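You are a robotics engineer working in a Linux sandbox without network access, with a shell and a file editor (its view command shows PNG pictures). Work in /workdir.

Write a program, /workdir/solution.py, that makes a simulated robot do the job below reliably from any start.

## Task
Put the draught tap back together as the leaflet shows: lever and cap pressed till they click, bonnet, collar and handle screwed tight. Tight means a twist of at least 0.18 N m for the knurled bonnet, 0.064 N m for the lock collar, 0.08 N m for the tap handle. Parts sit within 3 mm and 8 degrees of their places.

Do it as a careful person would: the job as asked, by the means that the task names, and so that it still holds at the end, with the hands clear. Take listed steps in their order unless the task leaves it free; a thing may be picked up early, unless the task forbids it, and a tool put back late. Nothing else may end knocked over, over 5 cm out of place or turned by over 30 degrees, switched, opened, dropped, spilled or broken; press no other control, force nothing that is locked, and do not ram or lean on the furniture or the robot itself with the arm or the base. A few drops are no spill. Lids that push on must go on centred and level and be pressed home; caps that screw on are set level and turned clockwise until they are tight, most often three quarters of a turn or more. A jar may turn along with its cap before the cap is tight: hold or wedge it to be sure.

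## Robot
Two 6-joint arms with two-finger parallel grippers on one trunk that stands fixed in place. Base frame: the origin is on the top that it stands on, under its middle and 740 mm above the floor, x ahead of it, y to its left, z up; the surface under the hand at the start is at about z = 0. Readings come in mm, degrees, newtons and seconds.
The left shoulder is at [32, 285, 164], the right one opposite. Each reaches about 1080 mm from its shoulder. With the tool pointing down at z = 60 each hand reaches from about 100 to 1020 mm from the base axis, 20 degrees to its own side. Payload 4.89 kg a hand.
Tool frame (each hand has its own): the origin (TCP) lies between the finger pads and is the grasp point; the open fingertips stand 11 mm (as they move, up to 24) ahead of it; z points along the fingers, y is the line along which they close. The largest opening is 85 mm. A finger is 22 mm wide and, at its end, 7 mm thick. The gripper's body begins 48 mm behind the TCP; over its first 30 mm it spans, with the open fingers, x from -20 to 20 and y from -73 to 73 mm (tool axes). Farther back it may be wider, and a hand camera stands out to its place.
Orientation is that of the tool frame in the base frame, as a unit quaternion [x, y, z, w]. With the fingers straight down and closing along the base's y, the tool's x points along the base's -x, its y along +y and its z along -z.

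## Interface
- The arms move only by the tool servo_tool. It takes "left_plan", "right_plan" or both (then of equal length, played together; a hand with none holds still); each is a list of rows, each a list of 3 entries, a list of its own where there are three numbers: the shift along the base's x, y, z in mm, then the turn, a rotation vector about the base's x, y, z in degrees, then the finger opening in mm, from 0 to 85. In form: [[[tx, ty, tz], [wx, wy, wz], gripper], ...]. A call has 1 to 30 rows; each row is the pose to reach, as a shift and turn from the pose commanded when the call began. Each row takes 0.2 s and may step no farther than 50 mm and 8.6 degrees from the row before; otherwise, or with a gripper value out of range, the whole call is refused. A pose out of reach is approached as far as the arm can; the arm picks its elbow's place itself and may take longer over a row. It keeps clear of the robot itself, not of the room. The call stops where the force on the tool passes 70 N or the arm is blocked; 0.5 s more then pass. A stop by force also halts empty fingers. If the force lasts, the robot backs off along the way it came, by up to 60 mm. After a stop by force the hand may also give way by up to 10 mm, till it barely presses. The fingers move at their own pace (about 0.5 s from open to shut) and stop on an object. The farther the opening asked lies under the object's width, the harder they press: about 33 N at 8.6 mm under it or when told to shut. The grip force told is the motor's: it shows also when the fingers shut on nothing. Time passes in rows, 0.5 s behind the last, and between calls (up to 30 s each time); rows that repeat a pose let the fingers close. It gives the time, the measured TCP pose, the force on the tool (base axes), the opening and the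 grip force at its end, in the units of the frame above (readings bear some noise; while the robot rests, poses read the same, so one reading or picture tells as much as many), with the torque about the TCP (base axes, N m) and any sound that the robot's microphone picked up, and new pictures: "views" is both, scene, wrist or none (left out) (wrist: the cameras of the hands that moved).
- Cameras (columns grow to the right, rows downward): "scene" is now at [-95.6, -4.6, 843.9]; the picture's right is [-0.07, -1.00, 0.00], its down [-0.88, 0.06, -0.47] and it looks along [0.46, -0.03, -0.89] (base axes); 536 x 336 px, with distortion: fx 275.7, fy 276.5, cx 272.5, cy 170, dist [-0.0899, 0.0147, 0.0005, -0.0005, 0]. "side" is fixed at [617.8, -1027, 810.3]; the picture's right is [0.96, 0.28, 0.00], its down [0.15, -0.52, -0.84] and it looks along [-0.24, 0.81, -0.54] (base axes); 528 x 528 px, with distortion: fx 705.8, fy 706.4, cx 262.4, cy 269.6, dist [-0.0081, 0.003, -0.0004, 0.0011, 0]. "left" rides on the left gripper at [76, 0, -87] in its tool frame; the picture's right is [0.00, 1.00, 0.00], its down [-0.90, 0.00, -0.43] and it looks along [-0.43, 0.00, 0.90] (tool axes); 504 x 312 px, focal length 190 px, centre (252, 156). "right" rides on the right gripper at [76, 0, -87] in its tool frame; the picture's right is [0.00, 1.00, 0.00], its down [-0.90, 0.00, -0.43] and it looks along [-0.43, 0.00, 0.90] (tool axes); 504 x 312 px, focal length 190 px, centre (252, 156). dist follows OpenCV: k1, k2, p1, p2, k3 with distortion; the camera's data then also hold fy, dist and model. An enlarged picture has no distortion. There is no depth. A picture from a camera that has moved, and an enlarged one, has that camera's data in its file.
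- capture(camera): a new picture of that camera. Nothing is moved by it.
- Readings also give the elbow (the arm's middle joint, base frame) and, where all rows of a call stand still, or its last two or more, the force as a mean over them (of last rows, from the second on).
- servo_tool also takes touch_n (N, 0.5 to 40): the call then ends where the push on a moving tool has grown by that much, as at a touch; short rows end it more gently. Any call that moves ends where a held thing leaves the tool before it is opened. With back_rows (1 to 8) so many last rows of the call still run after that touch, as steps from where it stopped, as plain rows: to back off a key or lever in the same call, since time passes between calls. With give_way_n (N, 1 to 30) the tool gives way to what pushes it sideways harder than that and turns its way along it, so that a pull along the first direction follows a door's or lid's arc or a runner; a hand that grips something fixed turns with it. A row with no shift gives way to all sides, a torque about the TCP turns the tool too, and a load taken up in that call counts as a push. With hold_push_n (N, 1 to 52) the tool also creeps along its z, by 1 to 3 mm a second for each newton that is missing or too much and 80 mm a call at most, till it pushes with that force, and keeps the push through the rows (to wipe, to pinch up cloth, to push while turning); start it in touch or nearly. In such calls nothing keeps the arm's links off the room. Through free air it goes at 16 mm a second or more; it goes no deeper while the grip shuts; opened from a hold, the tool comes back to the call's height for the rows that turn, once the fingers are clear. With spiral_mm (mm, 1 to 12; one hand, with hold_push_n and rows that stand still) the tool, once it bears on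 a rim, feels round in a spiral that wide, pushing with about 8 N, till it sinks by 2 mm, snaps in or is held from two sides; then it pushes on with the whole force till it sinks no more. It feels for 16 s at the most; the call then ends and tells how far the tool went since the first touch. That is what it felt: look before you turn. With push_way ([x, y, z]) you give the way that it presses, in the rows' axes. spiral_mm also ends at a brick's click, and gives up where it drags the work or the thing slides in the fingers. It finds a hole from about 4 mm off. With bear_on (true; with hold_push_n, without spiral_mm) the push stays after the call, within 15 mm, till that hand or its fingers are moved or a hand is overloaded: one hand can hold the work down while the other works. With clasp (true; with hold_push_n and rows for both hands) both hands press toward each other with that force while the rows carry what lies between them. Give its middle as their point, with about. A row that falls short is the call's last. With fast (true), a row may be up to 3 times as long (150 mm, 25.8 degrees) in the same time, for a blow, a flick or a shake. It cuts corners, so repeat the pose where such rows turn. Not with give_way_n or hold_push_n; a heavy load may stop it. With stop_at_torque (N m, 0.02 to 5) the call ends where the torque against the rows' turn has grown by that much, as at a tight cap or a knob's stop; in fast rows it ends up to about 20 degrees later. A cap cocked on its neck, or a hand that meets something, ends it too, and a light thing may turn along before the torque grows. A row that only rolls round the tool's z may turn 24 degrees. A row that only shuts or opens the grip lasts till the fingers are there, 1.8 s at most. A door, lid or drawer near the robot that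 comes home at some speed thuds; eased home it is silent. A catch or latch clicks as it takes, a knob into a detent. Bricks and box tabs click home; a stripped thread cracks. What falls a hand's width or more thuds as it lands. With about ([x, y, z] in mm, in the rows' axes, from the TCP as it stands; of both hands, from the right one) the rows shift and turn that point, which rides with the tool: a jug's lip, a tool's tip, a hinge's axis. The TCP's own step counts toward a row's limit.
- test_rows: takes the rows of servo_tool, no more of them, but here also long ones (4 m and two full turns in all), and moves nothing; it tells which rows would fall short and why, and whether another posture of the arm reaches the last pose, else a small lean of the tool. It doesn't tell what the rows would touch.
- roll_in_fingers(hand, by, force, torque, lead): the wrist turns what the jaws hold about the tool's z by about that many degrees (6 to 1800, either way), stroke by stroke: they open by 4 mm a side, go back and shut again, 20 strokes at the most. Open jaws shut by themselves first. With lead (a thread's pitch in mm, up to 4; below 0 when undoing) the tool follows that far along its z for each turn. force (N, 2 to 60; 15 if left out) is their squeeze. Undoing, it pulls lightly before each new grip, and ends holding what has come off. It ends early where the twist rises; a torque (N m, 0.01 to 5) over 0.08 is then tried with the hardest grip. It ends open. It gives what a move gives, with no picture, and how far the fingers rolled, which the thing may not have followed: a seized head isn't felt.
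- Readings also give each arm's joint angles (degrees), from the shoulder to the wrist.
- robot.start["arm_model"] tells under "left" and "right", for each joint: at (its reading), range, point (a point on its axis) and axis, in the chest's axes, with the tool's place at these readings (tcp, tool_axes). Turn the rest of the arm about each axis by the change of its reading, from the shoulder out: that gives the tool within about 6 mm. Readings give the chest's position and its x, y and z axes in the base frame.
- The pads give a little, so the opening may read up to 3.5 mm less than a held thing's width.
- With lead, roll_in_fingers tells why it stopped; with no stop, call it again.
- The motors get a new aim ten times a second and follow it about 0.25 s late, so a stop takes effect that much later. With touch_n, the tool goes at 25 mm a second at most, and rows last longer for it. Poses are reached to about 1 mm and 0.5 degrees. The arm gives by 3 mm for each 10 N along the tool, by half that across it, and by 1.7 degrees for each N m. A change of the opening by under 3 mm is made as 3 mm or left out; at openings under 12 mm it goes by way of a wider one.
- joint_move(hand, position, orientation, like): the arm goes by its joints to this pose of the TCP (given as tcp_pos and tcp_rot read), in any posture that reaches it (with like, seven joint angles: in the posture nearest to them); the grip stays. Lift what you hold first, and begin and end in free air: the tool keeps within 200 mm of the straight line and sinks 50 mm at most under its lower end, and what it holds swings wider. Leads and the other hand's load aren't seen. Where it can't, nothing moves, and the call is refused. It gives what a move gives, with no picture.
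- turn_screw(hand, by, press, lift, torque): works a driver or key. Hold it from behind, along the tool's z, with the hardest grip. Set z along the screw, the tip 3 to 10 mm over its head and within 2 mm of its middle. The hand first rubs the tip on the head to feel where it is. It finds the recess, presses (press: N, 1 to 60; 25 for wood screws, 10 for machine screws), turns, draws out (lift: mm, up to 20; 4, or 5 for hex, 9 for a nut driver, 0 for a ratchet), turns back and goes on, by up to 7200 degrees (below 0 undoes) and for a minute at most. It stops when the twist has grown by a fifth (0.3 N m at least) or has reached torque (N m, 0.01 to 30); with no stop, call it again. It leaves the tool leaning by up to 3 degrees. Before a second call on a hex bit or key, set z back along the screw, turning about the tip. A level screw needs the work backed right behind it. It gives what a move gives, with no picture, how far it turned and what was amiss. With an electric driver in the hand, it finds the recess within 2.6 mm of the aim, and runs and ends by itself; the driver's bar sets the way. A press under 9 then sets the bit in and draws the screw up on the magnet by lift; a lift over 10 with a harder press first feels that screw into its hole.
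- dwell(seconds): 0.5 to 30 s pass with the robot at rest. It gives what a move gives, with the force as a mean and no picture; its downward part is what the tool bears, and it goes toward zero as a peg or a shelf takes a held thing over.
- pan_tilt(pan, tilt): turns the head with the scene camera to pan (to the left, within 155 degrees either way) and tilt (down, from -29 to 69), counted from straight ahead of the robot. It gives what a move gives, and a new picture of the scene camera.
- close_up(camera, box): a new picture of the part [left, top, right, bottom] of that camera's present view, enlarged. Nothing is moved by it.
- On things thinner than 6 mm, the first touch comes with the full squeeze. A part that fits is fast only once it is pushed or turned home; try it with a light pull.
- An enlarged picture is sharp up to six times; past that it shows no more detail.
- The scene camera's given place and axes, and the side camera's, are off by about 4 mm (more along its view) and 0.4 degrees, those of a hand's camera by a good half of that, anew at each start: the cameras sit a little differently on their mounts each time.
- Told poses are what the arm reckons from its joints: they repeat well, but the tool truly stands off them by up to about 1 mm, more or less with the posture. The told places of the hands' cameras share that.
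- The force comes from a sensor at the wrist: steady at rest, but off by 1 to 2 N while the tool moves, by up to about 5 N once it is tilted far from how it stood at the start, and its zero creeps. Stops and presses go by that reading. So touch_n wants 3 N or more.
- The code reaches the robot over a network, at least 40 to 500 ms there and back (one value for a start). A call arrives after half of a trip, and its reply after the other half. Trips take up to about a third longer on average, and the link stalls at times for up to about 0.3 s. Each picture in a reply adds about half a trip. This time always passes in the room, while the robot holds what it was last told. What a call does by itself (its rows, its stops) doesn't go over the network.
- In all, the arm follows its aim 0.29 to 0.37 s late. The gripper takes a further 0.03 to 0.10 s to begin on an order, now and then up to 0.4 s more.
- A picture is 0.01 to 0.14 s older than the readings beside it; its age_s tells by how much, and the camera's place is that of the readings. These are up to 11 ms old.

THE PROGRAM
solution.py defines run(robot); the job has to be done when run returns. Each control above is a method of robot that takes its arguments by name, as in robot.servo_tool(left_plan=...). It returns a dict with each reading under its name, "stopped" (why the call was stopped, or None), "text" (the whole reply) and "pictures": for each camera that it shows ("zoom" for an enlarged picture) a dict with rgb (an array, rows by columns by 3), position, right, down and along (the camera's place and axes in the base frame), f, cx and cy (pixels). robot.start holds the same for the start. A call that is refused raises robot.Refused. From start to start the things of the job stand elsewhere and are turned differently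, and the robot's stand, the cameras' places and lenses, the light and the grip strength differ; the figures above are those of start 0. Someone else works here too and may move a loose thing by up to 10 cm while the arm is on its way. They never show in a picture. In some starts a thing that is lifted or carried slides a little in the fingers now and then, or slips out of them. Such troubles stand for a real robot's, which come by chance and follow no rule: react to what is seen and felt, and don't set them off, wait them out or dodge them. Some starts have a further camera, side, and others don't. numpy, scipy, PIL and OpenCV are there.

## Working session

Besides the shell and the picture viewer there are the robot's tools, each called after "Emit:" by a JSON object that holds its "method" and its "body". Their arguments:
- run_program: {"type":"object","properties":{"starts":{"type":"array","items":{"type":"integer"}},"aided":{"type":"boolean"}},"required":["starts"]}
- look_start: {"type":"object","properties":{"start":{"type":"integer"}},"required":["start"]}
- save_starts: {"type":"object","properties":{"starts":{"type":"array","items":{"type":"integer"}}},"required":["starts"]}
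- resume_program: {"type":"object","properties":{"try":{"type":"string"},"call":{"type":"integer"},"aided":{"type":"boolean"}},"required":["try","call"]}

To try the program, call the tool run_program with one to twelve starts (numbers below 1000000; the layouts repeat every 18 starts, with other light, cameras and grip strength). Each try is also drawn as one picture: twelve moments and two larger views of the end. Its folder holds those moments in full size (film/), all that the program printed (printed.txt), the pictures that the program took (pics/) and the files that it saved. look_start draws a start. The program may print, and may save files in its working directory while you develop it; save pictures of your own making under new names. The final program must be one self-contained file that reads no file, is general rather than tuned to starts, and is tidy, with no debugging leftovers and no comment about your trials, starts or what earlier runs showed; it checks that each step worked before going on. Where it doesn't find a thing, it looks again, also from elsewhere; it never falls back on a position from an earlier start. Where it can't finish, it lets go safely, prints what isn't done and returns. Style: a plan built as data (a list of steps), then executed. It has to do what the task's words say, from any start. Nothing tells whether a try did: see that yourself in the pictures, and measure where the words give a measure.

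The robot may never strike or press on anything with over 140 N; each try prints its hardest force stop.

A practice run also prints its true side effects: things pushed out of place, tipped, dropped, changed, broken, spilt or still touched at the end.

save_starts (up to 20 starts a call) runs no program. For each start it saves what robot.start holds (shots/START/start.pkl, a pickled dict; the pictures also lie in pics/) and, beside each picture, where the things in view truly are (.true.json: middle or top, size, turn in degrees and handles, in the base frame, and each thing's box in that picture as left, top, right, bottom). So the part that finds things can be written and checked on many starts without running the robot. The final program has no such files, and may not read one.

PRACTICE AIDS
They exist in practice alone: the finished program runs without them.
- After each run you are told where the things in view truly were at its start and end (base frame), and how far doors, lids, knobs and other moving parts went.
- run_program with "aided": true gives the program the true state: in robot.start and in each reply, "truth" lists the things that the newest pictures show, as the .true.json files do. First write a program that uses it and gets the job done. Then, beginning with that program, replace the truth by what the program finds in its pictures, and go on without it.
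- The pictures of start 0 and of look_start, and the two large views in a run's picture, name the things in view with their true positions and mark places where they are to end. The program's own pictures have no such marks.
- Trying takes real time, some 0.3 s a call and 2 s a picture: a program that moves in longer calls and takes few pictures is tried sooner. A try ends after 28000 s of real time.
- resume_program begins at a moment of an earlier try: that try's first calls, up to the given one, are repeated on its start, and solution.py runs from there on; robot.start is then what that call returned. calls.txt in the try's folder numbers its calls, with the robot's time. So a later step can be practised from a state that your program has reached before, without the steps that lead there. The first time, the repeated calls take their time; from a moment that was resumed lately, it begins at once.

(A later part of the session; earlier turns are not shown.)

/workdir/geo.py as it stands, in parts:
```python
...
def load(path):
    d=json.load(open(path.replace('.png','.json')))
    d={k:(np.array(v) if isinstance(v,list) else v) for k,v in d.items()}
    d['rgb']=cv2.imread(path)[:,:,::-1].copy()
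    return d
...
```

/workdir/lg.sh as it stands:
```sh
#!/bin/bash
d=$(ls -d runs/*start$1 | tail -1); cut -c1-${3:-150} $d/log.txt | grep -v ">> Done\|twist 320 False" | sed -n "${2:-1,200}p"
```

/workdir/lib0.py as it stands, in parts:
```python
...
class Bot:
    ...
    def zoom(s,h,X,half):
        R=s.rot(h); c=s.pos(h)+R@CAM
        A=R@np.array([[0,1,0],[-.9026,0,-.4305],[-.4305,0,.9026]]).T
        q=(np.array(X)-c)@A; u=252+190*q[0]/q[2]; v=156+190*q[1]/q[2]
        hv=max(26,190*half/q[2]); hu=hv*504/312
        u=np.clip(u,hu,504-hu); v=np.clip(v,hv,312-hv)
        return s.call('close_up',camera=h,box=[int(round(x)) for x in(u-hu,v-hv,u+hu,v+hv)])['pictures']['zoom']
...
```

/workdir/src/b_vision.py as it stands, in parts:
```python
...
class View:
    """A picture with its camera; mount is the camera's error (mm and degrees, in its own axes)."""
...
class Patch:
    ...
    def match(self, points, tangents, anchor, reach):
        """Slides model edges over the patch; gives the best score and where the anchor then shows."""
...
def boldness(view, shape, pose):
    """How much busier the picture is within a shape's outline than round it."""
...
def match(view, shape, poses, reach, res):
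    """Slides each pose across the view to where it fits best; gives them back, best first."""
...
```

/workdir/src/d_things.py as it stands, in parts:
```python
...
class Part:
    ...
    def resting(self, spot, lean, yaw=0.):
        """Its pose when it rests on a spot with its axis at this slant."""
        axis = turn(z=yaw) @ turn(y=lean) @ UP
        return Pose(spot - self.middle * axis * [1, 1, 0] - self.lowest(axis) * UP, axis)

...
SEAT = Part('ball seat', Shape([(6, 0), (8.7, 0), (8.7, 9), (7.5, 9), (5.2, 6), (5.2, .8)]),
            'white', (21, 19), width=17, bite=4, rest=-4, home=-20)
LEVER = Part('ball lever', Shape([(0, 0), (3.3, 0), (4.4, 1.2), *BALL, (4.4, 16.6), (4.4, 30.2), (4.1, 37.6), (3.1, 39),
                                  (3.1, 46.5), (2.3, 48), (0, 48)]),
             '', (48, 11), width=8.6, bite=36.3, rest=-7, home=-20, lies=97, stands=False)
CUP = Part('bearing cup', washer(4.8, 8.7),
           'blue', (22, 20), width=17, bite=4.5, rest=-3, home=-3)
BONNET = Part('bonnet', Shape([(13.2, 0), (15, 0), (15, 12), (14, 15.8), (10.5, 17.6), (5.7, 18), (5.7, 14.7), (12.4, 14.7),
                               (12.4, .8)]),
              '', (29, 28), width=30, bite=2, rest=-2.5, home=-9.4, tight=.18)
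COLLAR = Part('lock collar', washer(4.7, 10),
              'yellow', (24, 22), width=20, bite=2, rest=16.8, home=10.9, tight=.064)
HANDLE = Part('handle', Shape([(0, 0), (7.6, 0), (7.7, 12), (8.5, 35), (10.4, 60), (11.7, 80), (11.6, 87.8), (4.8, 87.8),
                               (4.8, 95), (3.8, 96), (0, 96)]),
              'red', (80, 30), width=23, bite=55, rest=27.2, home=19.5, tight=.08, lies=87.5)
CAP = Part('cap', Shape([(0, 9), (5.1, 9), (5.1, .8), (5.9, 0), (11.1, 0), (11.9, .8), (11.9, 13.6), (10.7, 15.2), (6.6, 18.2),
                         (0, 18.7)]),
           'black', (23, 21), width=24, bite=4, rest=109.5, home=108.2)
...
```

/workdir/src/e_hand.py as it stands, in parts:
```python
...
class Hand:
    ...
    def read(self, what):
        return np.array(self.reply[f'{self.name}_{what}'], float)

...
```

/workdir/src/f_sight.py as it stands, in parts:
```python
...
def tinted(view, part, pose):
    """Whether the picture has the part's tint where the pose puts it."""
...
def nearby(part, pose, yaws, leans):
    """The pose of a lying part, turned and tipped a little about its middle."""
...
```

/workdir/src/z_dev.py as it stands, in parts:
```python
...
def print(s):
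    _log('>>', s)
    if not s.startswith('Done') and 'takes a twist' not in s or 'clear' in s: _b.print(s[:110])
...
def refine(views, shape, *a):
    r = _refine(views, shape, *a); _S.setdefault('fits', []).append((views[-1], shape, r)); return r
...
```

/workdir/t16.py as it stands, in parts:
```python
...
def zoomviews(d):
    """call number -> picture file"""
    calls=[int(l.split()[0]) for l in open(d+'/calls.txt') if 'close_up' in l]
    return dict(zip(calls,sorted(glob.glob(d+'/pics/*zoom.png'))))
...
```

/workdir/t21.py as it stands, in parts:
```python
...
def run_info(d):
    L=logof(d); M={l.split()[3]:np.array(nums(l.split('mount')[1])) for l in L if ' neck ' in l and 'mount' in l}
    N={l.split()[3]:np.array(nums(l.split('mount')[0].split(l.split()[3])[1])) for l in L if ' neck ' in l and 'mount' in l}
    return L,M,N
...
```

```bash
cd /workdir && sed -n 291,530p src/g_job.py; cat src/z_dev.py; cat x_drop.py
```

```text
            pads = [(rot @ [x, 0, fingertip(hand.gap)])[2] for x in (11, -11)]
            pos = spot - pose.at(part.middle) * [1, 1, 0] - UP * min(pose.base[2] + part.lowest(pose.axis), *pads)
            options.append(Option(np.linalg.norm(pos - hand.pos) / 10 - min(free, 110), hand, pos, rot, hand.gap))

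        def better(option):
            pose = held.out_of(option.pos, option.rot)
            ways = grips(part, pose, [hand])
            best = min(way.cost for way in ways)
            ways = [(way.pos, way.rot) for way in ways if way.cost < best + 15]
            return hand.clearance(ways, part.width + 9, solids).max() > 5

        option = self.go_to(options, 15, suits=better) or self.go_to(options, 15)
        if not option:
            raise Mishap(f'there is no room to put the {part.name} down')
        hand.go([(option.pos - 8 * UP, option.rot)], 1.5, touch_n=3.5)
        pose = self.let_go(30)
        self.left_at = pose.at(part.middle)
        self.room.note(part, pose)

    def let_go(self, rise):
        hand = self.hand
        pose, gap = hand.held.out_of(hand.pos, hand.rot), hand.gap
        hand.part = hand.held = None
        hand.fingers(gap + 9)
        hand.shift(rise * UP, 10)
        return pose

    # ---- fitting a part

    def height(self):
        """The held part's base over the neck's rim."""
        return self.hand.held.out_of(*self.hand.measured()).base[2] - self.hand.neck[2]

    def over_neck(self, part):
        """Holds the part upright over the neck, with the wrist wound back if it is to be screwed on."""
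        hand = self.hand
        point, options = hand.neck + UP * (self.top + 14), []
        for wound in (160,) if part.tight else range(-150, 151, 15):
            rot = aim(hand.heading(point, aim(0)) + wound)
            rot = Rot.align_vectors([UP], [rot @ hand.held.axis])[0].as_matrix() @ rot
            options.append(Option(0, hand, point - rot @ hand.held.base, rot, hand.gap))
        solids = [solid for solid in self.room.solids() if solid.distance(hand.neck) > 2]

        def roomy(option):
            low = option.pos + UP * (part.home - self.top - 14)
            return part.stands or hand.clearance([(low, option.rot)], part.width, solids)[0] > 3

        if not self.go_to(options, suits=roomy):
            raise Mishap(f'the {part.name} cannot be brought over the tap')

    def set_on(self, part):
        """Lowers the held part till it rests where it belongs, feeling for the way in if it is caught."""
        hand = self.hand
        hand.heard = ''
        if self.check_hold():
            if handlings(part, hand.held.axis) > (abs(lean_in_hand(hand.held.axis)) < 20):
                raise Mishap(f'the {part.name} has turned in the fingers')
            self.over_neck(part)
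        if not hand.shift((part.rest + 2.5 - self.height()) * UP, 2, touch_n=4):
            hand.shift(-13 * UP, .7, touch_n=3.5)
        if self.height() > part.rest + 1.5:
            hand.play([(hand.pos, hand.rot)] * 3, hold_push_n=7, spiral_mm=3, push_way=[0, 0, -1])
        if self.height() > part.rest + 4.5:
            raise Mishap(f'the {part.name} did not go in')

    def press(self, part):
        """Presses the part till it clicks: held by its sides, or, where it slides in the fingers, with their tips on its top."""
        hand = self.hand

        def clicks(depth, stride):
            hand.shift(-depth * UP, stride, touch_n=25)
            hand.go([hand.measured()])
            return 'snap' in hand.heard or 'click' in hand.heard

        if hand.part:
            clicked = clicks(self.height() - part.home + 7, 3.5)
            self.let_go(part.shape.height - part.bite + 30)
            if clicked:
                return
        hand.opening = 0
        top = hand.neck + UP * (part.rest + part.shape.height + fingertip(0))
        hand.go([(top + 8 * UP, aim(hand.yaw(hand.pos, hand.rot)))], 8)
        clicked = clicks(8 + part.rest - part.home + 8, 2)
        hand.shift(25 * UP)
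        if not clicked:
            raise Mishap(f'the {part.name} did not click')

    def twist(self, angle, stride, **how):
        """Turns the hand clockwise round the neck, following the thread; tells how far it got and if it was stopped."""
        hand = self.hand
        pos, rot, yaw = hand.pos, hand.rot, hand.yaw(hand.pos, hand.rot)
        angles = np.linspace(0, angle, int(np.ceil(abs(angle) / stride)) + 1)[1:]
        poses = [(hand.neck + turn(z=-a) @ (pos - hand.neck) - UP * max(a, 0) * PITCH / 360, turn(z=-a) @ rot) for a in angles]
        stopped = any(hand.play(poses[i:i + 30], **how) for i in range(0, len(poses), 30))
        return yaw - hand.yaw(hand.pos, hand.rot), stopped

    def regrip(self, part, height):
        """Takes the part on the tap anew, with the hand upright and the wrist wound back."""
        hand = self.hand
        hand.part = None
        hand.fingers(part.width + 9)
        pos = hand.neck + UP * (height + part.bite + fingertip(part.width))
        yaw = hand.yaw(hand.pos, hand.rot)
        if np.linalg.norm(hand.pos - pos) > .7 or hand.rot[2, 2] > -np.cos(np.radians(.5)):
            hand.go([(pos, aim(yaw))])
        self.twist(yaw - hand.heading(pos, aim(0)) - 160, 23)
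        hand.fingers(0)
        hand.part, hand.held = part, Pose(hand.neck + UP * height, UP).into(hand.pos, hand.rot)

    def screw(self, part):
        """Starts the held part on its thread and turns it till it takes well over the twist that counts as tight."""
        hand, limit = self.hand, 1.25 * part.tight + .04
        free = hand.read('ft_force')[2]
        hand.shift(-UP)
        turned, _ = self.twist(320, 8, stop_at_torque=limit)
        hand.shift(3 * UP, 1)
        if hand.read('ft_force')[2] > free - 2.5:
            raise Mishap(f"the {part.name}'s thread did not take")
        hand.shift(-2 * UP)
        stops = 0
        for _ in range(14):
            self.regrip(part, max(part.home, part.rest - turned * PITCH / 360) if not stops else part.home)
            angle, stopped = self.twist(320, 4 if stops else 18, stop_at_torque=limit)
            turned, stops = turned + angle, stopped * (stops + 1)
            if stops == 2:
                print(f'{part.name}: it takes a twist of {self.tighten(part):.2f} N m')
                self.let_go(part.shape.height - part.bite + 10)
                return
        raise Mishap(f'the {part.name} does not come tight')

    def tighten(self, part):
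        """Gives the part short strokes, as a weak grip needs many; tells the twist that it takes at rest."""
        self.regrip(part, part.home)
        twists = [0.]
        while len(twists) < 25 and min(twists[-2:]) < part.tight + .05:
            self.twist(12, 4)
            twists.append(self.hand.read('ft_torque')[2])
        return sorted(twists)[-2]

    def drop(self, part):
        self.let_go(self.top - part.rest + 18)

    def on_tap(self, part, least):
        """The part's base over the neck's rim, as the camera shows it from over the tap; None if it isn't there."""
        hand = self.hand
        poses = [Pose(hand.neck + UP * z, UP) for z in np.arange(part.home - 2, part.rest + 8, 1.5)]
        if part is SEAT:
            view = self.look_down(hand.neck, 20, [hand])
            return part.home if view and match(view, SEAT_BORE, poses, 1, .1)[0].score > GOOD else None
        pos = hand.neck + UP * (max(self.top, part.rest + part.shape.height) + 35)
        hand.opening = part.width + 9
        hand.follow(self.way(pos, aim(hand.yaw(hand.pos, hand.rot))))
        view = hand.look(hand.neck + UP * (part.home + part.middle + 3), 11 + max(part.middle, 14))
        fit = max((refine([view], part.shape, pose, (.15, .15, 2, .3, .3, .3)) for pose in poses), key=lambda f: f.score)
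        return fit.base[2] - hand.neck[2] if fit.score > least else None

    def fit(self, part, drive):
        """Fetches a part, sets it on, drives it home and looks at it there, mending whatever goes wrong on the way."""
        brought = driven = False
        self.left_at = None
        for _ in range(14):
            try:
                if self.hand.part:
                    self.put_down()
                    brought = False
                height = self.on_tap(part, FAIR if driven else GOOD) if brought else None
                if height is None:
                    brought = driven = False
                    self.fetch(part)
                    if handlings(part, self.hand.held.axis):
                        continue
                    self.over_neck(part)
                    brought = True
                    self.set_on(part)
                elif height < part.home + 3 and (driven or drive == 'drop'):
                    self.top = max(self.top, part.home + part.shape.height)
                    self.room.stack = [Solid(self.hand.neck + UP * self.top / 2, (0, 0, self.top / 2), 13)]
                    return
                elif height > part.rest + 3:
                    self.regrip(part, height)
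                    self.over_neck(part)
                    self.set_on(part)
                elif drive == 'screw':
                    self.regrip(part, height)
                getattr(self, drive)(part)
                driven = True
            except Lost:
                raise
            except Mishap as mishap:
                if isinstance(mishap, Slip):
                    self.left_at = self.hand.pos * [1, 1, 0]
                    brought = brought or np.hypot(*(self.left_at - self.hand.neck)[:2]) < 60
                print(f'{part.name}: {mishap}; trying again')
        raise Mishap(f'the {part.name} is not in its place')

    def clear_off(self):
        for hand in sorted(self.hands.values(), key=lambda h: h is not self.hand):
            hand.park()

    def give_up(self):
        """Puts down what is held and moves the hands away, as far as that can be done."""
        for action in [self.put_down] * bool(self.hand.part) + [self.clear_off]:
            with suppress(Mishap, self.robot.Refused):
                action()


SEARCHED = [(170, 290), (170, -290), (120, 0), (20, 150), (20, -150), (400, 280), (400, -280), (280, 0),
            (260, 460), (260, -460), (580, 440), (580, -440)]

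PLAN = [
    ('find the tap', 'find_tap', ()),
    ('measure the neck with the left hand', 'measure_neck', ('left',)),
    ('measure the neck with the right hand', 'measure_neck', ('right',)),
    ('drop in the ball seat', 'fit', (SEAT, 'drop')),
    ('press in the ball lever', 'fit', (LEVER, 'press')),
    ('put on the bearing cup', 'fit', (CUP, 'drop')),
    ('screw on the bonnet', 'fit', (BONNET, 'screw')),
    ('screw on the lock collar', 'fit', (COLLAR, 'screw')),
    ('screw on the handle', 'fit', (HANDLE, 'screw')),
    ('press on the cap', 'fit', (CAP, 'press')),
    ('move the hands clear', 'clear_off', ()),
]


def run(robot):
    job = Job(robot)
    for i, (words, action, arguments) in enumerate(PLAN):
        try:
            getattr(job, action)(*arguments)
        except (Mishap, robot.Refused) as trouble:
            print(f'Stopped: {trouble}. Not done: {"; ".join(step[0] for step in PLAN[i:])}.')
            job.give_up()
            return
        print(f'Done: {words}.')


# ================= development only
import time as _time
np.set_printoptions(precision=2, suppress=True, linewidth=200)
_n = [0]; _S = {}
def _overlay(v, shape, pose, size=260):
    P, T = shape.edges(pose.base, pose.axis, v.eye, gap=1.2)
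    uv = v.project(P); lo, hi = uv.min(0), uv.max(0); c = (lo + hi) / 2; half = (hi - lo).max() * .7; k = size / 2 / half
    A = np.array([[k, 0, size / 2 - k * (c[0] - .5)], [0, k, size / 2 - k * (c[1] - .5)]])
    im = cv2.warpAffine((255 * (v.rgb[:, :, ::-1] / 255.) ** .6).astype(np.uint8), A, (size, size), flags=cv2.INTER_CUBIC)
    for q in (uv - c) * k + size / 2: cv2.circle(im, (int(q[0] * 8), int(q[1] * 8)), 6, (0, 0, 255), -1, cv2.LINE_AA, 3)
    return im
def _save(tag, v, shape, pose):
    _n[0] += 1
    im = _overlay(v, shape, pose) if pose else cv2.resize(v.rgb[:, :, ::-1], (260, 161))
    cv2.putText(im, f'{pose.score:.2f}' if pose else 'none', (2, im.shape[0] - 5), 0, .5, (0, 255, 0), 1)
    cv2.imwrite(f'o{_n[0]:02d}_{tag}.png', im)
def _p(pose, part=None):
    return f'mid {pose.at(part.middle if part else 0)} slant {slant(pose.axis):.1f} yaw {bearing(pose.axis):.0f} score {pose.score:.2f}' if pose else 'None'
import builtins as _b
def _log(*a):
    with open('log.txt', 'a') as f: _b.print(f"[{_S['calls']} t{_S['clock']:.0f}]", *a, file=f)
def print(s):
    _log('>>', s)
    if not s.startswith('Done') and 'takes a twist' not in s or 'clear' in s: _b.print(s[:110])
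def _wrap(name, after):
    f = globals()[name]
    def g(*a):
        r = f(*a); after(r, *a); return r
    globals()[name] = g
def _a1(r, view, part, spot, reach): _log('pick_out', part.name, spot, reach, _p(r, part)); _save('pick', view, part.shape, r)
def _a2(r, first, second, part, pose, room): _log('pin_down', _p(r, part)); _save('pin', second, part.shape, r)
def _a3(r, view, part, pose, rot):
    _log('in_fingers shift', (r.at(part.middle) - pose.at(part.middle)) @ rot, 'lean %.1f' % (lean_in_hand(r.axis @ rot) - lean_in_hand(pose.axis @ rot)), 'score %.2f' % r.score); _save('hold', view, part.shape, r)
_wrap('pick_out', _a1); _wrap('pin_down', _a2); _wrap('in_fingers', _a3)
def _method(cls, name, after):
    f = getattr(cls, name)
    def g(self, *a, **k):
        r = f(self, *a, **k); after(self, r, *a, **k); return r
    setattr(cls, name, g)
def _st(h): return f"F {h.read('ft_force')} Tz {h.read('ft_torque')[2]:.2f} w {h.read('width')} gf {h.read('finger_force')}"
_method(Job, 'measure_neck', lambda s, r, n: _log('neck', n, s.hand.neck, 'mount', s.hand.mount))
_method(Job, 'survey', lambda s, r, *a: _log('survey', {k: (v[0][:2], v[1]) for k, v in s.room.places.items()}, len(s.room.blobs)))
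_method(Job, 'scan', lambda s, r, spot: _log('scan', spot, len(s.room.blobs)))
_method(Job, 'take', lambda s, r, *a: _log('took', s.hand.name, 'yaw %.0f' % s.hand.yaw(s.hand.pos, s.hand.rot), 'lean %.0f' % lean_in_hand(s.hand.held.axis), s.hand.held.base, _st(s.hand)))
_method(Job, 'put_down', lambda s, r: _log('put down', s.hand.pos))
_method(Job, 'set_on', lambda s, r, p: _log('set on %.2f (rest %.1f)' % (s.height(), p.rest), 'off', (s.hand.held.out_of(*s.hand.measured()).base - s.hand.neck)[:2], _st(s.hand)))
def _sh(h, r, by, *a, **k):
    if k.get('touch_n') == 25 and not h.part: _log('  toppress', r, 'tip %.1f' % (h.measured()[0][2] - 24 - h.neck[2]), h.heard, _st(h))
    if k.get('touch_n') and h.part and h.neck is not None: _log('  push', k['touch_n'], r, 'h %.2f' % (h.held.out_of(*h.measured()).base[2] - h.neck[2]), h.heard, _st(h))
_method(Hand, 'shift', _sh)
def _truth(part):
    for t in _S.get('truth') or []:
        if t['name'].endswith(part.name) or t['name'] == 'handle cap' and part is CAP: return np.array(t['centre'], float), t['tilt'], t['yaw']
def _ch(s, r):
    t = _truth(s.hand.part)
    if t: _log('   true-est', (t[0] - s.hand.held.out_of(*s.hand.measured()).at(s.hand.part.middle)) @ s.hand.rot, 'tilt', t[1])
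_method(Job, 'check_hold', _ch)
_method(Job, 'twist', lambda s, r, a, st, **k: a > 12 and s.hand.part and _log('  twist %.0f' % r[0], r[1], 'h %.1f' % s.height(), _st(s.hand), '' if 'torque' in (s.hand.reply['stopped'] or 'torque') else s.hand.reply['stopped']))
_refine = refine
def refine(views, shape, *a):
    r = _refine(views, shape, *a); _S.setdefault('fits', []).append((views[-1], shape, r)); return r
_tw = Job.twist
def _tw2(s, a, st, **k):
    r = _tw(s, a, st, **k)
    if a == 12: _S.setdefault('tz', []).append(float(s.hand.read('ft_torque')[2]))
    return r
Job.twist = _tw2
_method(Job, 'tighten', lambda s, r, p: _log('  tighten', np.array(_S.pop('tz'))))
def _on(s, r, part, least):
    if part is SEAT: return _log('on_tap seat', r, _truth(part))
    v, sh, fit = max([f for f in _S['fits'] if f[0] is _S['fits'][-1][0]], key=lambda f: f[2].score)
    _log('on_tap', r and round(r - part.home, 2), 'true', _truth(part), 'score %.2f' % fit.score, 'off', (fit.base - s.hand.neck)[:2], 'slant %.1f' % slant(fit.axis)); _save('tap', v, sh, fit)
_method(Job, 'on_tap', _on)
class _Spy:
    def __init__(s, robot): s.r = robot; s.start = robot.start; s.Refused = robot.Refused; _S.update(calls=0, clock=0)
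    def __getattr__(s, name):
        def g(**k):
            r = getattr(s.r, name)(**k); _S['calls'] += 1; _S['truth'] = r.get('truth'); _S['clock'] = r.get('clock', _S['clock'])
            odd = [l for l in r['text'].splitlines() if any(w in l for w in ('heard', 'out of reach', 'fall short', 'left the', 'slip', 'spiral'))]
            if r.get('stopped') and 'touch_n' not in k and 'stop_at_torque' not in k: odd.append(r['stopped'])
            if odd: _log('   !', name, ' | '.join(odd)[:260])
            return r
        return g
_run = run
def run(robot):
    t = _time.time(); _run(_Spy(robot)); _log('real %.0f s, cpu %.0f s' % (_time.time() - t, _time.process_time()))

_fit = Job.fit
def _fit2(job, part, drive):
    rng = _S.setdefault('rng', np.random.default_rng(int(job.robot.start['right_tcp_pos'][0] * 10)))
    if part is not LEVER:
      with suppress(Slip):
        job.left_at = None
        job.fetch(part); hand = job.hand
        spots = np.array([(x, y, 0.) for x in range(160, 420, 30) for y in range(-320, 321, 40) if y * hand.side > -60 and np.hypot(x - 32, abs(y) - 285) > 300])
        room = np.min([s.distance(spots + 8 * UP) for s in job.room.solids()], axis=0)
        pitch = rng.choice([55, -55]); opts = [Option(-r, hand, s + UP * rng.uniform(70, 100), aim(y, pitch), hand.gap) for s, r in zip(spots, room) if r > 60 for y in range(0, 360, 45)]
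        job.go_to(opts); hand.part = hand.held = None; hand.fingers(50); hand.shift(40 * UP)
        job.robot.dwell(seconds=3); job.robot.capture(camera=hand.name)
        _log('dropped', part.name, pitch, hand.pos.round(), _truth(part)); _b.print('dropped', part.name, _truth(part) and _truth(part)[1])
        job.room.blobs.append(Blob(hand.pos * [1, 1, 0] + 9 * UP, 0, *part.looks, False, {t: float(t == part.tint) for t in ('blue', 'yellow', 'red', 'white', 'black')}))
    _fit(job, part, drive)
Job.fit = _fit2
```

```bash
cd /workdir && ./lg.sh 59 1,400 170 | grep -v "twist\|tighten" | tail -70
```

```text
[132 t201] pick_out ball lever [ 239.66 -304.37    0.4 ] 28 mid [ 245.62 -306.67    4.8 ] slant 97.0 yaw -27 score 0.38
[136 t210] pin_down mid [ 246.09 -307.09    5.78] slant 97.0 yaw -27 score 0.46
[140 t217] took right yaw -27 lean -45 [17.3   0.   47.81] F [ 1.1 -0.8 -1.6] Tz 0.00 w 8.4 gf 36.8
[143 t222] in_fingers shift [1.12 0.   1.12] lean 0.0 score 0.48
[143 t222]    true-est [ 0.04 -0.71  0.06] tilt 1
[144 t225]   push 4 False h -4.43  F [0.6 2.  1.8] Tz -0.41 w 8.4 gf 36.8
[145 t228]   push 3.5 True h -8.57  F [1.  1.9 2.6] Tz -0.39 w 8.4 gf 37.0
[145 t228] set on -8.57 (rest -7.0) off [0.52 0.53] F [1.  1.9 2.6] Tz -0.39 w 8.4 gf 37.0
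[146 t230]    ! servo_tool heard: snap
[146 t230]   push 25 False h -21.10 heard: snap F [ 0.1  1.3 16.1] Tz -0.39 w 8.4 gf 36.4
[152 t237] on_tap -0.02 true (array([325.,  20., 123.]), 1, 179.0) score 0.50 off [-0.01 -0.12] slant 0.4
[155 t242] pick_out bearing cup [ 297.74 -206.25    0.4 ] 28 mid [ 297.15 -204.21    5.57] slant 0.1 yaw 104 score 0.70
[158 t245] pin_down mid [ 297.22 -204.27    4.47] slant 0.0 yaw 59 score 0.66
[162 t252] took right yaw -120 lean -0 [ 0.16  0.   28.43] F [-0.2  1.   0.5] Tz -0.04 w 17.1 gf 36.8
[168 t262] dropped bearing cup 55 [ 340. -320.  117.] (array([ 342., -250.,    9.]), 90, 177.0)
[171 t267] pick_out bearing cup [ 340.03 -320.      0.4 ] 28 None
[174 t271] scan [ 340.03 -320.      9.  ] 6
[177 t274] pick_out bearing cup [ 342.11 -250.46    0.4 ] 28 mid [ 342.17 -250.53   10.06] slant 89.8 yaw -94 score 0.52
[180 t279] pin_down mid [ 341.97 -251.16    8.5 ] slant 90.0 yaw -94 score 0.62
[185 t287] >> bearing cup: the fingers closed to 0 mm, not on the bearing cup; looking again
[188 t290] pick_out bearing cup [ 342.17 -250.53    0.4 ] 28 None
[191 t294] scan [ 342.11 -250.46    9.  ] 6
[194 t297] pick_out bearing cup [ 336.31 -213.57    0.4 ] 28 mid [ 335.95 -213.76    5.5 ] slant 0.2 yaw 93 score 0.69
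[197 t299] pin_down mid [ 335.83 -213.71    4.34] slant 0.0 yaw 42 score 0.64
[201 t306] took right yaw -120 lean -0 [-0.04  0.   28.16] F [0.8 1.  0.5] Tz -0.06 w 16.8 gf 36.8
[204 t309] in_fingers shift [-0.  -0.  -0.5] lean 0.0 score 0.54
[204 t309]    true-est [ 0.04 -0.5   0.74] tilt 0
[206 t316]   push 4 False h -0.56  F [0.4 1.8 0.1] Tz -0.04 w 16.8 gf 36.8
[207 t318]   push 3.5 True h -3.56  F [1.  0.4 1. ] Tz -0.04 w 16.8 gf 36.8
[207 t318] set on -3.56 (rest -3.0) off [ 0.42 -0.02] F [1.  0.4 1. ] Tz -0.04 w 16.8 gf 36.8
[212 t323] on_tap -0.63 true (array([325.,  20., 120.]), 1, -122.0) score 0.47 off [0.35 0.21] slant 0.1
[219 t337] pick_out bonnet [427.39 306.07   0.4 ] 28 mid [421.7  303.2    9.07] slant 0.6 yaw 170 score 0.41
[222 t340] pin_down mid [422.17 303.22   8.79] slant 0.0 yaw 156 score 0.50
[226 t347] took left yaw 135 lean -0 [-0.16  0.   25.01] F [ 0.8  0.  -1.5] Tz -0.02 w 30.1 gf 36.5
[233 t360] dropped bonnet -55 [340. 200. 124.] (array([297., 156.,   9.]), 0, 42.0)
[236 t365] pick_out bonnet [340.06 200.15   0.4 ] 28 None
[239 t368] scan [340.06 200.15   9.  ] 5
[242 t372] pick_out bonnet [295.8  156.05   0.4 ] 28 mid [296.79 156.51   8.73] slant 1.3 yaw 66 score 0.45
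[245 t374] pin_down mid [296.82 156.68   8.79] slant 0.0 yaw 174 score 0.45
[249 t381] took left yaw 120 lean 0 [ 0.01  0.   25.41] F [ 0.9  0.3 -1.4] Tz 0.00 w 29.0 gf 36.8
[252 t384] in_fingers shift [ 0.    0.   -0.29] lean 0.0 score 0.42
[252 t384]    true-est [0.76 0.2  0.08] tilt 0
[254 t391]   push 4 False h -0.42  F [ 0.4 -0.2 -0.7] Tz 0.02 w 29.0 gf 36.0
[255 t393]   push 3.5 True h -2.62  F [ 0.5 -0.1 -0.1] Tz 0.03 w 29.0 gf 37.0
[255 t393] set on -2.62 (rest -2.5) off [-0.17 -0.1 ] F [ 0.5 -0.1 -0.1] Tz 0.03 w 29.0 gf 37.0
[307 t489] on_tap -1.42 true (array([325.,  20., 118.]), 0, -162.0) score 0.50 off [-0.02 -0.32] slant 0.0
[310 t493] pick_out lock collar [339.8 348.6   0.4] 28 None
[313 t497] scan [339.8 348.6   9. ] 5
[320 t510] pick_out lock collar [ 437.35 -140.17   10.4 ] 62 None
[323 t514] scan [435.35  19.83   0.  ] 5
[326 t517] pick_out lock collar [348.85  19.83   8.4 ] 62 None
[334 t526] survey {'leaflet': (array([505.35, -20.17]), np.float64(1.0)), 'tap': (array([325.35,  19.83]), np.float64(0.0)), 'board': (array([ 437.35, -140.17]), np.float
[337 t531] scan [170. 290.   0.] 5
[342 t539] scan [ 170. -290.    0.] 5
[345 t542] scan [120.   0.   0.] 5
[351 t554] scan [ 20. 150.   0.] 6
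[358 t566] scan [  20. -150.    0.] 7
[364 t576] scan [400. 280.   0.] 7
[369 t581] scan [ 400. -280.    0.] 7
[372 t585] scan [280.   0.   0.] 7
[377 t593] scan [260. 460.   0.] 7
[382 t600] scan [ 260. -460.    0.] 7
[387 t606] scan [580. 440.   0.] 7
[392 t612] scan [ 580. -440.    0.] 7
[399 t616] survey {'leaflet': (array([505.35, -20.17]), np.float64(1.0)), 'tap': (array([325.35,  19.83]), np.float64(0.0)), 'board': (array([ 437.35, -140.17]), np.float
[403 t624] pick_out lock collar [ 404.99 -595.83    0.4 ] 28 None
[406 t629] pick_out lock collar [183.65 -55.33   0.4 ] 28 None
[409 t633] pick_out lock collar [ 434.12 -168.47   10.4 ] 28 None
[409 t633] >> Stopped: the lock collar cannot be found within reach. Not done: screw on the lock collar; screw on the handle; press on the cap; move the hands clear.
[412 t642] real 545 s, cpu 28 s
```

```bash
cd /workdir && ./lg.sh 87 1,400 170 | grep -v "twist\|tighten" | tail -60
```

```text
[225 t367] set on -2.93 (rest -3.0) off [-0.33  0.88] F [0.5 0.6 0.8] Tz 0.00 w 16.7 gf 34.2
[230 t372] on_tap 0.06 true (array([225., -30., 120.]), 0, -66.0) score 0.53 off [0.07 0.36] slant 0.0
[233 t377] pick_out bonnet [43.95 98.5   0.2 ] 28 mid [47.44 95.66  8.37] slant 1.0 yaw 138 score 0.51
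[236 t381] pin_down mid [47.11 95.99  8.62] slant 0.0 yaw 41 score 0.52
[240 t388] took left yaw -150 lean -0 [ 0.15  0.   25.88] F [-0.1  0.7 -1. ] Tz -0.01 w 30.1 gf 33.5
[246 t398] dropped bonnet -55 [340. 320. 138.] (array([390., 369.,   9.]), 0, -150.0)
[249 t403] pick_out bonnet [339.94 320.09   0.2 ] 28 None
[252 t406] pick_out bonnet [371.81 167.65   0.2 ] 28 None
[255 t410] scan [371.81 167.65   9.  ] 5
[258 t414] pick_out bonnet [388.13 371.56   0.2 ] 28 mid [389.85 368.05   9.07] slant 0.6 yaw -106 score 0.54
[261 t417] pin_down mid [389.8  368.02   8.96] slant 0.0 yaw 51 score 0.56
[265 t424] took left yaw -135 lean -0 [ 0.27  0.   25.74] F [ 0.1  0.6 -0.9] Tz -0.02 w 29.4 gf 33.9
[268 t432]    ! servo_tool heard: thud | stopped in row 12 (left hand): the held thing left the tool; the commanded pose is now the measured one | stopped in row 12 (left
[268 t432] >> bonnet: it slipped out of the fingers; trying again
[271 t435] pick_out bonnet [279.5  17.    8.2] 28 None
[274 t439] scan [279.5  17.    0. ] 4
[277 t443] pick_out bonnet [371.75 166.23   0.2 ] 28 None
[280 t446] scan [371.75 166.23   9.  ] 6
[283 t450] pick_out bonnet [439.58 286.75   0.2 ] 28 mid [438.88 281.29   7.61] slant 179.7 yaw -161 score 0.56
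[287 t457] pin_down mid [437.87 281.19   8.38] slant 180.0 yaw -132 score 0.52
[291 t466] took left yaw 30 lean 135 [-4.3   0.   15.35] F [ 0.5  0.4 -0.3] Tz -0.02 w 29.4 gf 34.0
[296 t476] put down [394.7 288.8  60.5]
[300 t482] pick_out bonnet [380.16 280.4    0.2 ] 28 mid [380.18 279.81  15.09] slant 89.3 yaw -150 score 0.37
[305 t495] pin_down mid [379.9  280.    14.59] slant 90.0 yaw -150 score 0.45
[309 t504] took left yaw -150 lean -38 [ 7.96  0.   25.55] F [ 0.4  0.2 -0.2] Tz 0.00 w 29.4 gf 33.7
[314 t514] put down [228.6 124.6  56.4]
[317 t518] pick_out bonnet [220.47 119.91   0.2 ] 28 mid [220.99 119.26   9.7 ] slant 0.3 yaw -176 score 0.53
[320 t521] pin_down mid [220.87 119.45   9.04] slant 0.0 yaw -10 score 0.54
[324 t528] took left yaw -195 lean 0 [-0.12  0.   25.46] F [ 0.4  0.  -0.2] Tz -0.02 w 29.4 gf 33.4
[329 t540] in_fingers shift [ 0.   0.  -0.1] lean 0.0 score 0.46
[329 t540]    true-est [-0.59 -0.57  0.04] tilt 0
[331 t546]   push 4 False h -0.36  F [0.9 0.8 0.2] Tz 0.00 w 29.4 gf 33.9
[332 t548]   push 3.5 True h -3.06  F [0.8 1.  0.8] Tz 0.01 w 29.4 gf 33.5
[332 t548] set on -3.06 (rest -2.5) off [0.33 0.24] F [0.8 1.  0.8] Tz 0.01 w 29.4 gf 33.5
[393 t659] on_tap -0.42 true (array([225., -30., 118.]), 0, -66.0) score 0.55 off [ 0.06 -0.16] slant 0.6
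[396 t662] pick_out lock collar [372.06 166.97   0.2 ] 28 None
[399 t666] scan [372.06 166.97   9.  ] 5
[406 t680] pick_out lock collar [ 287.17 -215.84   10.2 ] 62 None
[409 t685] scan [335.17 -29.84   0.  ] 5
[412 t688] pick_out lock collar [248.67 -29.84   8.2 ] 62 None
[420 t697] survey {'leaflet': (array([451.17,  68.16]), np.float64(-3.0)), 'tap': (array([225.17, -29.84]), np.float64(0.0)), 'board': (array([ 287.17, -215.84]), np.floa
[423 t702] scan [170. 290.   0.] 4
[428 t710] scan [ 170. -290.    0.] 4
[431 t714] scan [120.   0.   0.] 4
[437 t726] scan [ 20. 150.   0.] 5
[444 t738] scan [  20. -150.    0.] 6
[450 t748] scan [400. 280.   0.] 6
[455 t754] scan [ 400. -280.    0.] 6
[458 t758] scan [280.   0.   0.] 6
[463 t766] scan [260. 460.   0.] 6
[468 t773] scan [ 260. -460.    0.] 6
[473 t780] scan [580. 440.   0.] 6
[478 t786] scan [ 580. -440.    0.] 6
[485 t790] survey {'leaflet': (array([451.17,  68.16]), np.float64(-3.0)), 'tap': (array([225.17, -29.84]), np.float64(0.0)), 'board': (array([ 287.17, -215.84]), np.floa
[489 t798] pick_out lock collar [141.03 -42.77   0.2 ] 28 None
[492 t802] pick_out lock collar [ 302.75 -257.33   10.2 ] 28 None
[496 t810]    ! test_rows left hand would fall short: row 11, 12, 13, 14 (row 11: the arm would meet the robot's body; short by 26.0 mm and 9.0 degrees; another posture o
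[500 t816] pick_out lock collar [294.99 -71.82   8.2 ] 28 None
[500 t816] >> Stopped: the lock collar cannot be found within reach. Not done: screw on the lock collar; screw on the handle; press on the cap; move the hands clear.
[503 t823] real 693 s, cpu 37 s
```

```bash
cd /workdir && cat t21.py | head -60; cat t17.py | head -50; ls runs/041_start59 | head -20; ls runs/041_start59/pics | sed -n 1,200p | tr '\n' ' '; grep -n "" runs/041_start59/calls.txt | sed -n 305,315p | cut -c1-200
```

```text
exec(open('t17.py').read().split("if __name__=='__main__':\n    ims=[]")[0])
import pickle
def run_info(d):
    L=logof(d); M={l.split()[3]:np.array(nums(l.split('mount')[1])) for l in L if ' neck ' in l and 'mount' in l}
    N={l.split()[3]:np.array(nums(l.split('mount')[0].split(l.split()[3])[1])) for l in L if ' neck ' in l and 'mount' in l}
    return L,M,N
if __name__=='__main__':
  for d in sorted(glob.glob('runs/03[23]*')):
    L,M,N=run_info(d); z=zoomviews(d); hand=None
    for l in L:
        if ' took ' in l: hand=l.split()[3]
        if ' on_tap ' in l:
            v=View(load(z[int(nums(l)[0])]),M[hand]); out=[]
            for lat in (.15,1):
                out.append(' '.join('%.1f:%.2f'%((f:=refine([v],SEAT.shape,Pose(N[hand]+UP*(-20+dz),UP),(lat,lat,2,.3,.3,.3))).base[2]-N[hand][2]+20,f.score) for dz in (0,3,6,9,12)))
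            out.append(' '.join('%.2f'%match(v,SEAT.shape,[Pose(N[hand]+UP*(-20+dz),UP)],1,.1)[0].score for dz in range(-3,16,3)))
            print(d[5:8],d[-2:],' | '.join(out)); break
exec(open('t16.py').read().split("if __name__")[0])
import pickle,json
PARTS={p.name:p for p in (SEAT,LEVER,CUP,BONNET,COLLAR,HANDLE,CAP)}
def cases(d):
    L=logof(d); mounts={l.split()[3]:np.array(nums(l.split('mount')[1])) for l in L if ' neck ' in l and 'mount' in l}
    z=zoomviews(d); out=[]
    for l in L:
        m=re.match(r'\[(\d+) t\d+\] pick_out (.*?) \[(.*?)\] (\d+) (.*)',l)
        if m:
            f=z[max(k for k in z if k<=int(m[1]))]; pic=load(f)
            hand='left' if pic['position'][1]>0 else 'right'
            hand=pic.get('camera',pic.get('of',hand))
            out.append((f,View(pic,mounts.get(hand,np.zeros(6))),PARTS[m[2]],np.array(nums(m[3])),int(m[4]),m[5]))
    return out
if __name__=='__main__':
    ims=[]
    for d in ('031_start37','032_start37'):
        for f,v,part,spot,reach,res in cases('runs/'+d):
            if part is LEVER and abs(spot[1]+132)<5 and len(ims)<4:
                print(f,spot,reach,res,v.eye)
                pose=LEVER.resting(np.array([362.4,-132,10.4]),97,-117)
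                pose=match(v,LEVER.shape,[pose],6,.2)[0]
                ims.append(rect(v,pose,LEVER.shape))
    cv2.imwrite('v/a.png',np.vstack([np.hstack(ims[i:i+2]) for i in range(0,len(ims)-1,2)]))
calls.txt
film
film.png
log.txt
o01_pick.png
o02_pin.png
o03_pick.png
o04_pick.png
o05_pin.png
o06_pick.png
o07_pin.png
o08_pick.png
o09_pin.png
o10_hold.png
o11_pick.png
o12_pin.png
o13_hold.png
o14_tap.png
o15_pick.png
o16_pin.png
000_left.json 000_left.png 000_right.json 000_right.png 000_scene.json 000_scene.png 000_side.json 000_side.png 006_scene.json 006_scene.png 007_zoom.json 007_zoom.png 008_zoom.json 008_zoom.png 009_zoom.json 009_zoom.png 010_zoom.json 010_zoom.png 014_zoom.json 014_zoom.png 019_zoom.json 019_zoom.png 023_zoom.json 023_zoom.png 027_zoom.json 027_zoom.png 030_zoom.json 030_zoom.png 034_zoom.json 034_zoom.png 046_zoom.json 046_zoom.png 049_zoom.json 049_zoom.png 052_zoom.json 052_zoom.png 056_zoom.json 056_zoom.png 060_zoom.json 060_zoom.png 063_zoom.json 063_zoom.png 071_zoom.json 071_zoom.png 074_zoom.json 074_zoom.png 088_right.json 088_right.png 093_zoom.json 093_zoom.png 097_zoom.json 097_zoom.png 100_zoom.json 100_zoom.png 104_zoom.json 104_zoom.png 118_zoom.json 118_zoom.png 122_zoom.json 122_zoom.png 136_zoom.json 136_zoom.png 140_zoom.json 140_zoom.png 148_zoom.json 148_zoom.png 156_zoom.json 156_zoom.png 159_zoom.json 159_zoom.png 164_zoom.json 164_zoom.png 172_zoom.json 172_zoom.png 182_zoom.json 182_zoom.png 185_zoom.json 185_zoom.png 188_zoom.json 188_zoom.png 200_right.json 200_right.png 203_zoom.json 203_zoom.png 206_zoom.json 206_zoom.png 209_zoom.json 209_zoom.png 213_zoom.json 213_zoom.png 221_zoom.json 221_zoom.png 225_zoom.json 225_zoom.png 228_zoom.json 228_zoom.png 231_zoom.json 231_zoom.png 239_zoom.json 239_zoom.png 247_zoom.json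 247_zoom.png 255_zoom.json 255_zoom.png 258_zoom.json 258_zoom.png 270_left.json 270_left.png 274_zoom.json 274_zoom.png 277_zoom.json 277_zoom.png 280_zoom.json 280_zoom.png 283_zoom.json 283_zoom.png 291_zoom.json 291_zoom.png 350_zoom.json 350_zoom.png 353_zoom.json 353_zoom.png 356_zoom.json 356_zoom.png 364_zoom.json 364_zoom.png 367_zoom.json 367_zoom.png 370_zoom.json 370_zoom.png 374_scene.json 374_scene.png 375_zoom.json 375_zoom.png 376_zoom.json 376_zoom.png 377_zoom.json 377_zoom.png 378_zoom.json 378_zoom.png 381_zoom.json 381_zoom.png 386_zoom.json 386_zoom.png 389_zoom.json 389_zoom.png 396_zoom.json 396_zoom.png 403_zoom.json 403_zoom.png 409_zoom.json 409_zoom.png 414_zoom.json 414_zoom.png 418_zoom.json 418_zoom.png 423_zoom.json 423_zoom.png 428_zoom.json 428_zoom.png 433_zoom.json 433_zoom.png 438_zoom.json 438_zoom.png 441_scene.json 441_scene.png 442_zoom.json 442_zoom.png 443_zoom.json 443_zoom.png 444_zoom.json 444_zoom.png 445_zoom.json 445_zoom.png 449_zoom.json 449_zoom.png 452_zoom.json 452_zoom.png 455_zoom.json 455_zoom.png 305:305 487.1 s test_rows
306:306 488.7 s servo_tool
307:307 488.8 s close_up
308:308 489.4 s test_rows
309:309 493.2 s servo_tool
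310:310 493.3 s close_up
311:311 494.2 s test_rows
312:312 496.8 s servo_tool
313:313 496.9 s close_up
314:314 497.3 s test_rows
315:315 500.5 s servo_tool
```

```bash
cd /workdir && cat t16.py | head -30; cat > t40.py <<'EOF'
exec(open('t21.py').read().split("if __name__=='__main__':")[0])
for d,call,spot,hand in (('runs/041_start59',310,(339.8,348.6,.4),'left'),('runs/041_start87',396,(372.06,166.97,.2),'left')):
    L,M,N=run_info(d); z=zoomviews(d)
    v=View(load(z[call]),M[hand]); part=COLLAR; spot=np.array(spot)
    on_end=[part.resting(spot,l) for l in (0,180)]
    for rough in match(v,part.shape,on_end,28,.7):
        close=match(v,part.shape,nearby(part,rough,(-4,-2,0,2,4),(0,16,-16)),3,.25)[0]
        fit=refine([v],part.shape,close,(2,2,4,1,1,3))
        print(d,rough.score,close.score,boldness(v,part.shape,close),tinted(v,part,fit),fit.score,fit.base)
    cv2.imwrite('v/c%d.png'%call,v.rgb[:,:,::-1])
a=[cv2.imread('v/c310.png'),cv2.imread('v/c396.png')]
cv2.imwrite('v/a.png',np.hstack(a))
EOF
python t40.py
```

```text
import glob,re,sys
for f in 'a_base b_vision c_map d_things e_hand f_sight'.split(): exec(open(f'src/{f}.py').read())
from geo import load
np.set_printoptions(precision=2,suppress=True,linewidth=200)
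def nums(s): return [float(x) for x in re.findall(r'-?\d+\.?\d*',s)]
def logof(d):
    import os
    return open(d+'/log.txt' if os.path.exists(d+'/log.txt') else d+'/printed.txt').read().splitlines()
def zoomviews(d):
    """call number -> picture file"""
    calls=[int(l.split()[0]) for l in open(d+'/calls.txt') if 'close_up' in l]
    return dict(zip(calls,sorted(glob.glob(d+'/pics/*zoom.png'))))
def view_of(d,call,mounts):
    z=zoomviews(d); c=max(k for k in z if k<=call); pic=load(z[c])
    line=[l for l in open(d+'/calls.txt') if l.split()[0]==str(c)][0]
    return pic
def lever_views(d):
    L=logof(d); mounts={l.split()[3]:np.array(nums(l.split('mount')[1])) for l in L if ' neck ' in l and 'mount' in l}
    out=[]
    for i,l in enumerate(L):
        if 'pin_down mid' in l and 'ball lever' in L[i-1] and i+1<len(L) and 'took' in L[i+1]:
            hand=L[i+1].split()[3]; n=nums(l.split('mid')[1]); axis=turn(z=n[4])@turn(y=n[3])@UP
            pose=Pose(np.array(n[:3])-24*axis,axis)
            out.append((View(view_of(d,int(nums(l)[0]),mounts),mounts[hand]),pose))
    return out
def rect(v,pose,shape,res=.07,dots=True):
    mid=pose.at(24); nn=unit(v.eye-mid); r=unit(pose.axis-nn*(pose.axis@nn)); u=np.cross(nn,r)
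    a=np.arange(-27,27,res); b=np.arange(-10,10,res); G=mid+a[None,:,None]*r+b[:,None,None]*u
    im=(255*(v.sample(G)[:,:,::-1]/255.)**.6).astype(np.uint8).copy()
    if dots:Traceback (most recent call last):
  File "/workdir/t40.py", line 1, in <module>
    exec(open('t21.py').read().split("if __name__=='__main__':")[0])
    ~~~~^^^^^^^^^^^^^^^^^^^^^^^^^^^^^^^^^^^^^^^^^^^^^^^^^^^^^^^^^^^^
  File "<string>", line 1
    exec(open('t17.py').read().split("
                                     ^
SyntaxError: unterminated string literal (detected at line 1)
```

```bash
cd /workdir && cat > tl.py <<'EOF'
import glob,re,sys,os,pickle,json
for f in 'a_base b_vision c_map d_things e_hand f_sight g_job'.split(): exec(open(f'src/{f}.py').read())
from geo import load
np.set_printoptions(precision=2,suppress=True,linewidth=200)
PARTS={p.name:p for p in (SEAT,LEVER,CUP,BONNET,COLLAR,HANDLE,CAP)}
def nums(s): return [float(x) for x in re.findall(r'-?\d+\.?\d*',s)]
def logof(d): return open(d+'/log.txt' if os.path.exists(d+'/log.txt') else d+'/printed.txt').read().splitlines()
def zoomviews(d):
    calls=[int(l.split()[0]) for l in open(d+'/calls.txt') if 'close_up' in l]
    return dict(zip(calls,sorted(glob.glob(d+'/pics/*zoom.png'))))
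def run_info(d):
    L=logof(d); M={l.split()[3]:np.array(nums(l.split('mount')[1])) for l in L if ' neck ' in l and 'mount' in l}
    N={l.split()[3]:np.array(nums(l.split('mount')[0].split(l.split()[3])[1])) for l in L if ' neck ' in l and 'mount' in l}
    return L,M,N
EOF
sed -i '1s/.*/exec(open("tl.py").read())/' t40.py && python t40.py
```

```text
runs/041_start59 0.81093430519104 0.7385414242744446 0.2741431 False 0.4928104707783503 [339.1  351.58  11.29]
runs/041_start59 0.8109205961227417 0.7380495667457581 0.2741431 False 0.4944072823155364 [338.95 351.48   2.34]
runs/041_start87 0.8289793729782104 0.7823389172554016 0.25633663 False 0.735318245440845 [372.17 166.7    1.84]
runs/041_start87 0.8289029598236084 0.7823599576950073 0.25633663 False 0.721425411029634 [372.29 166.7   10.78]
```

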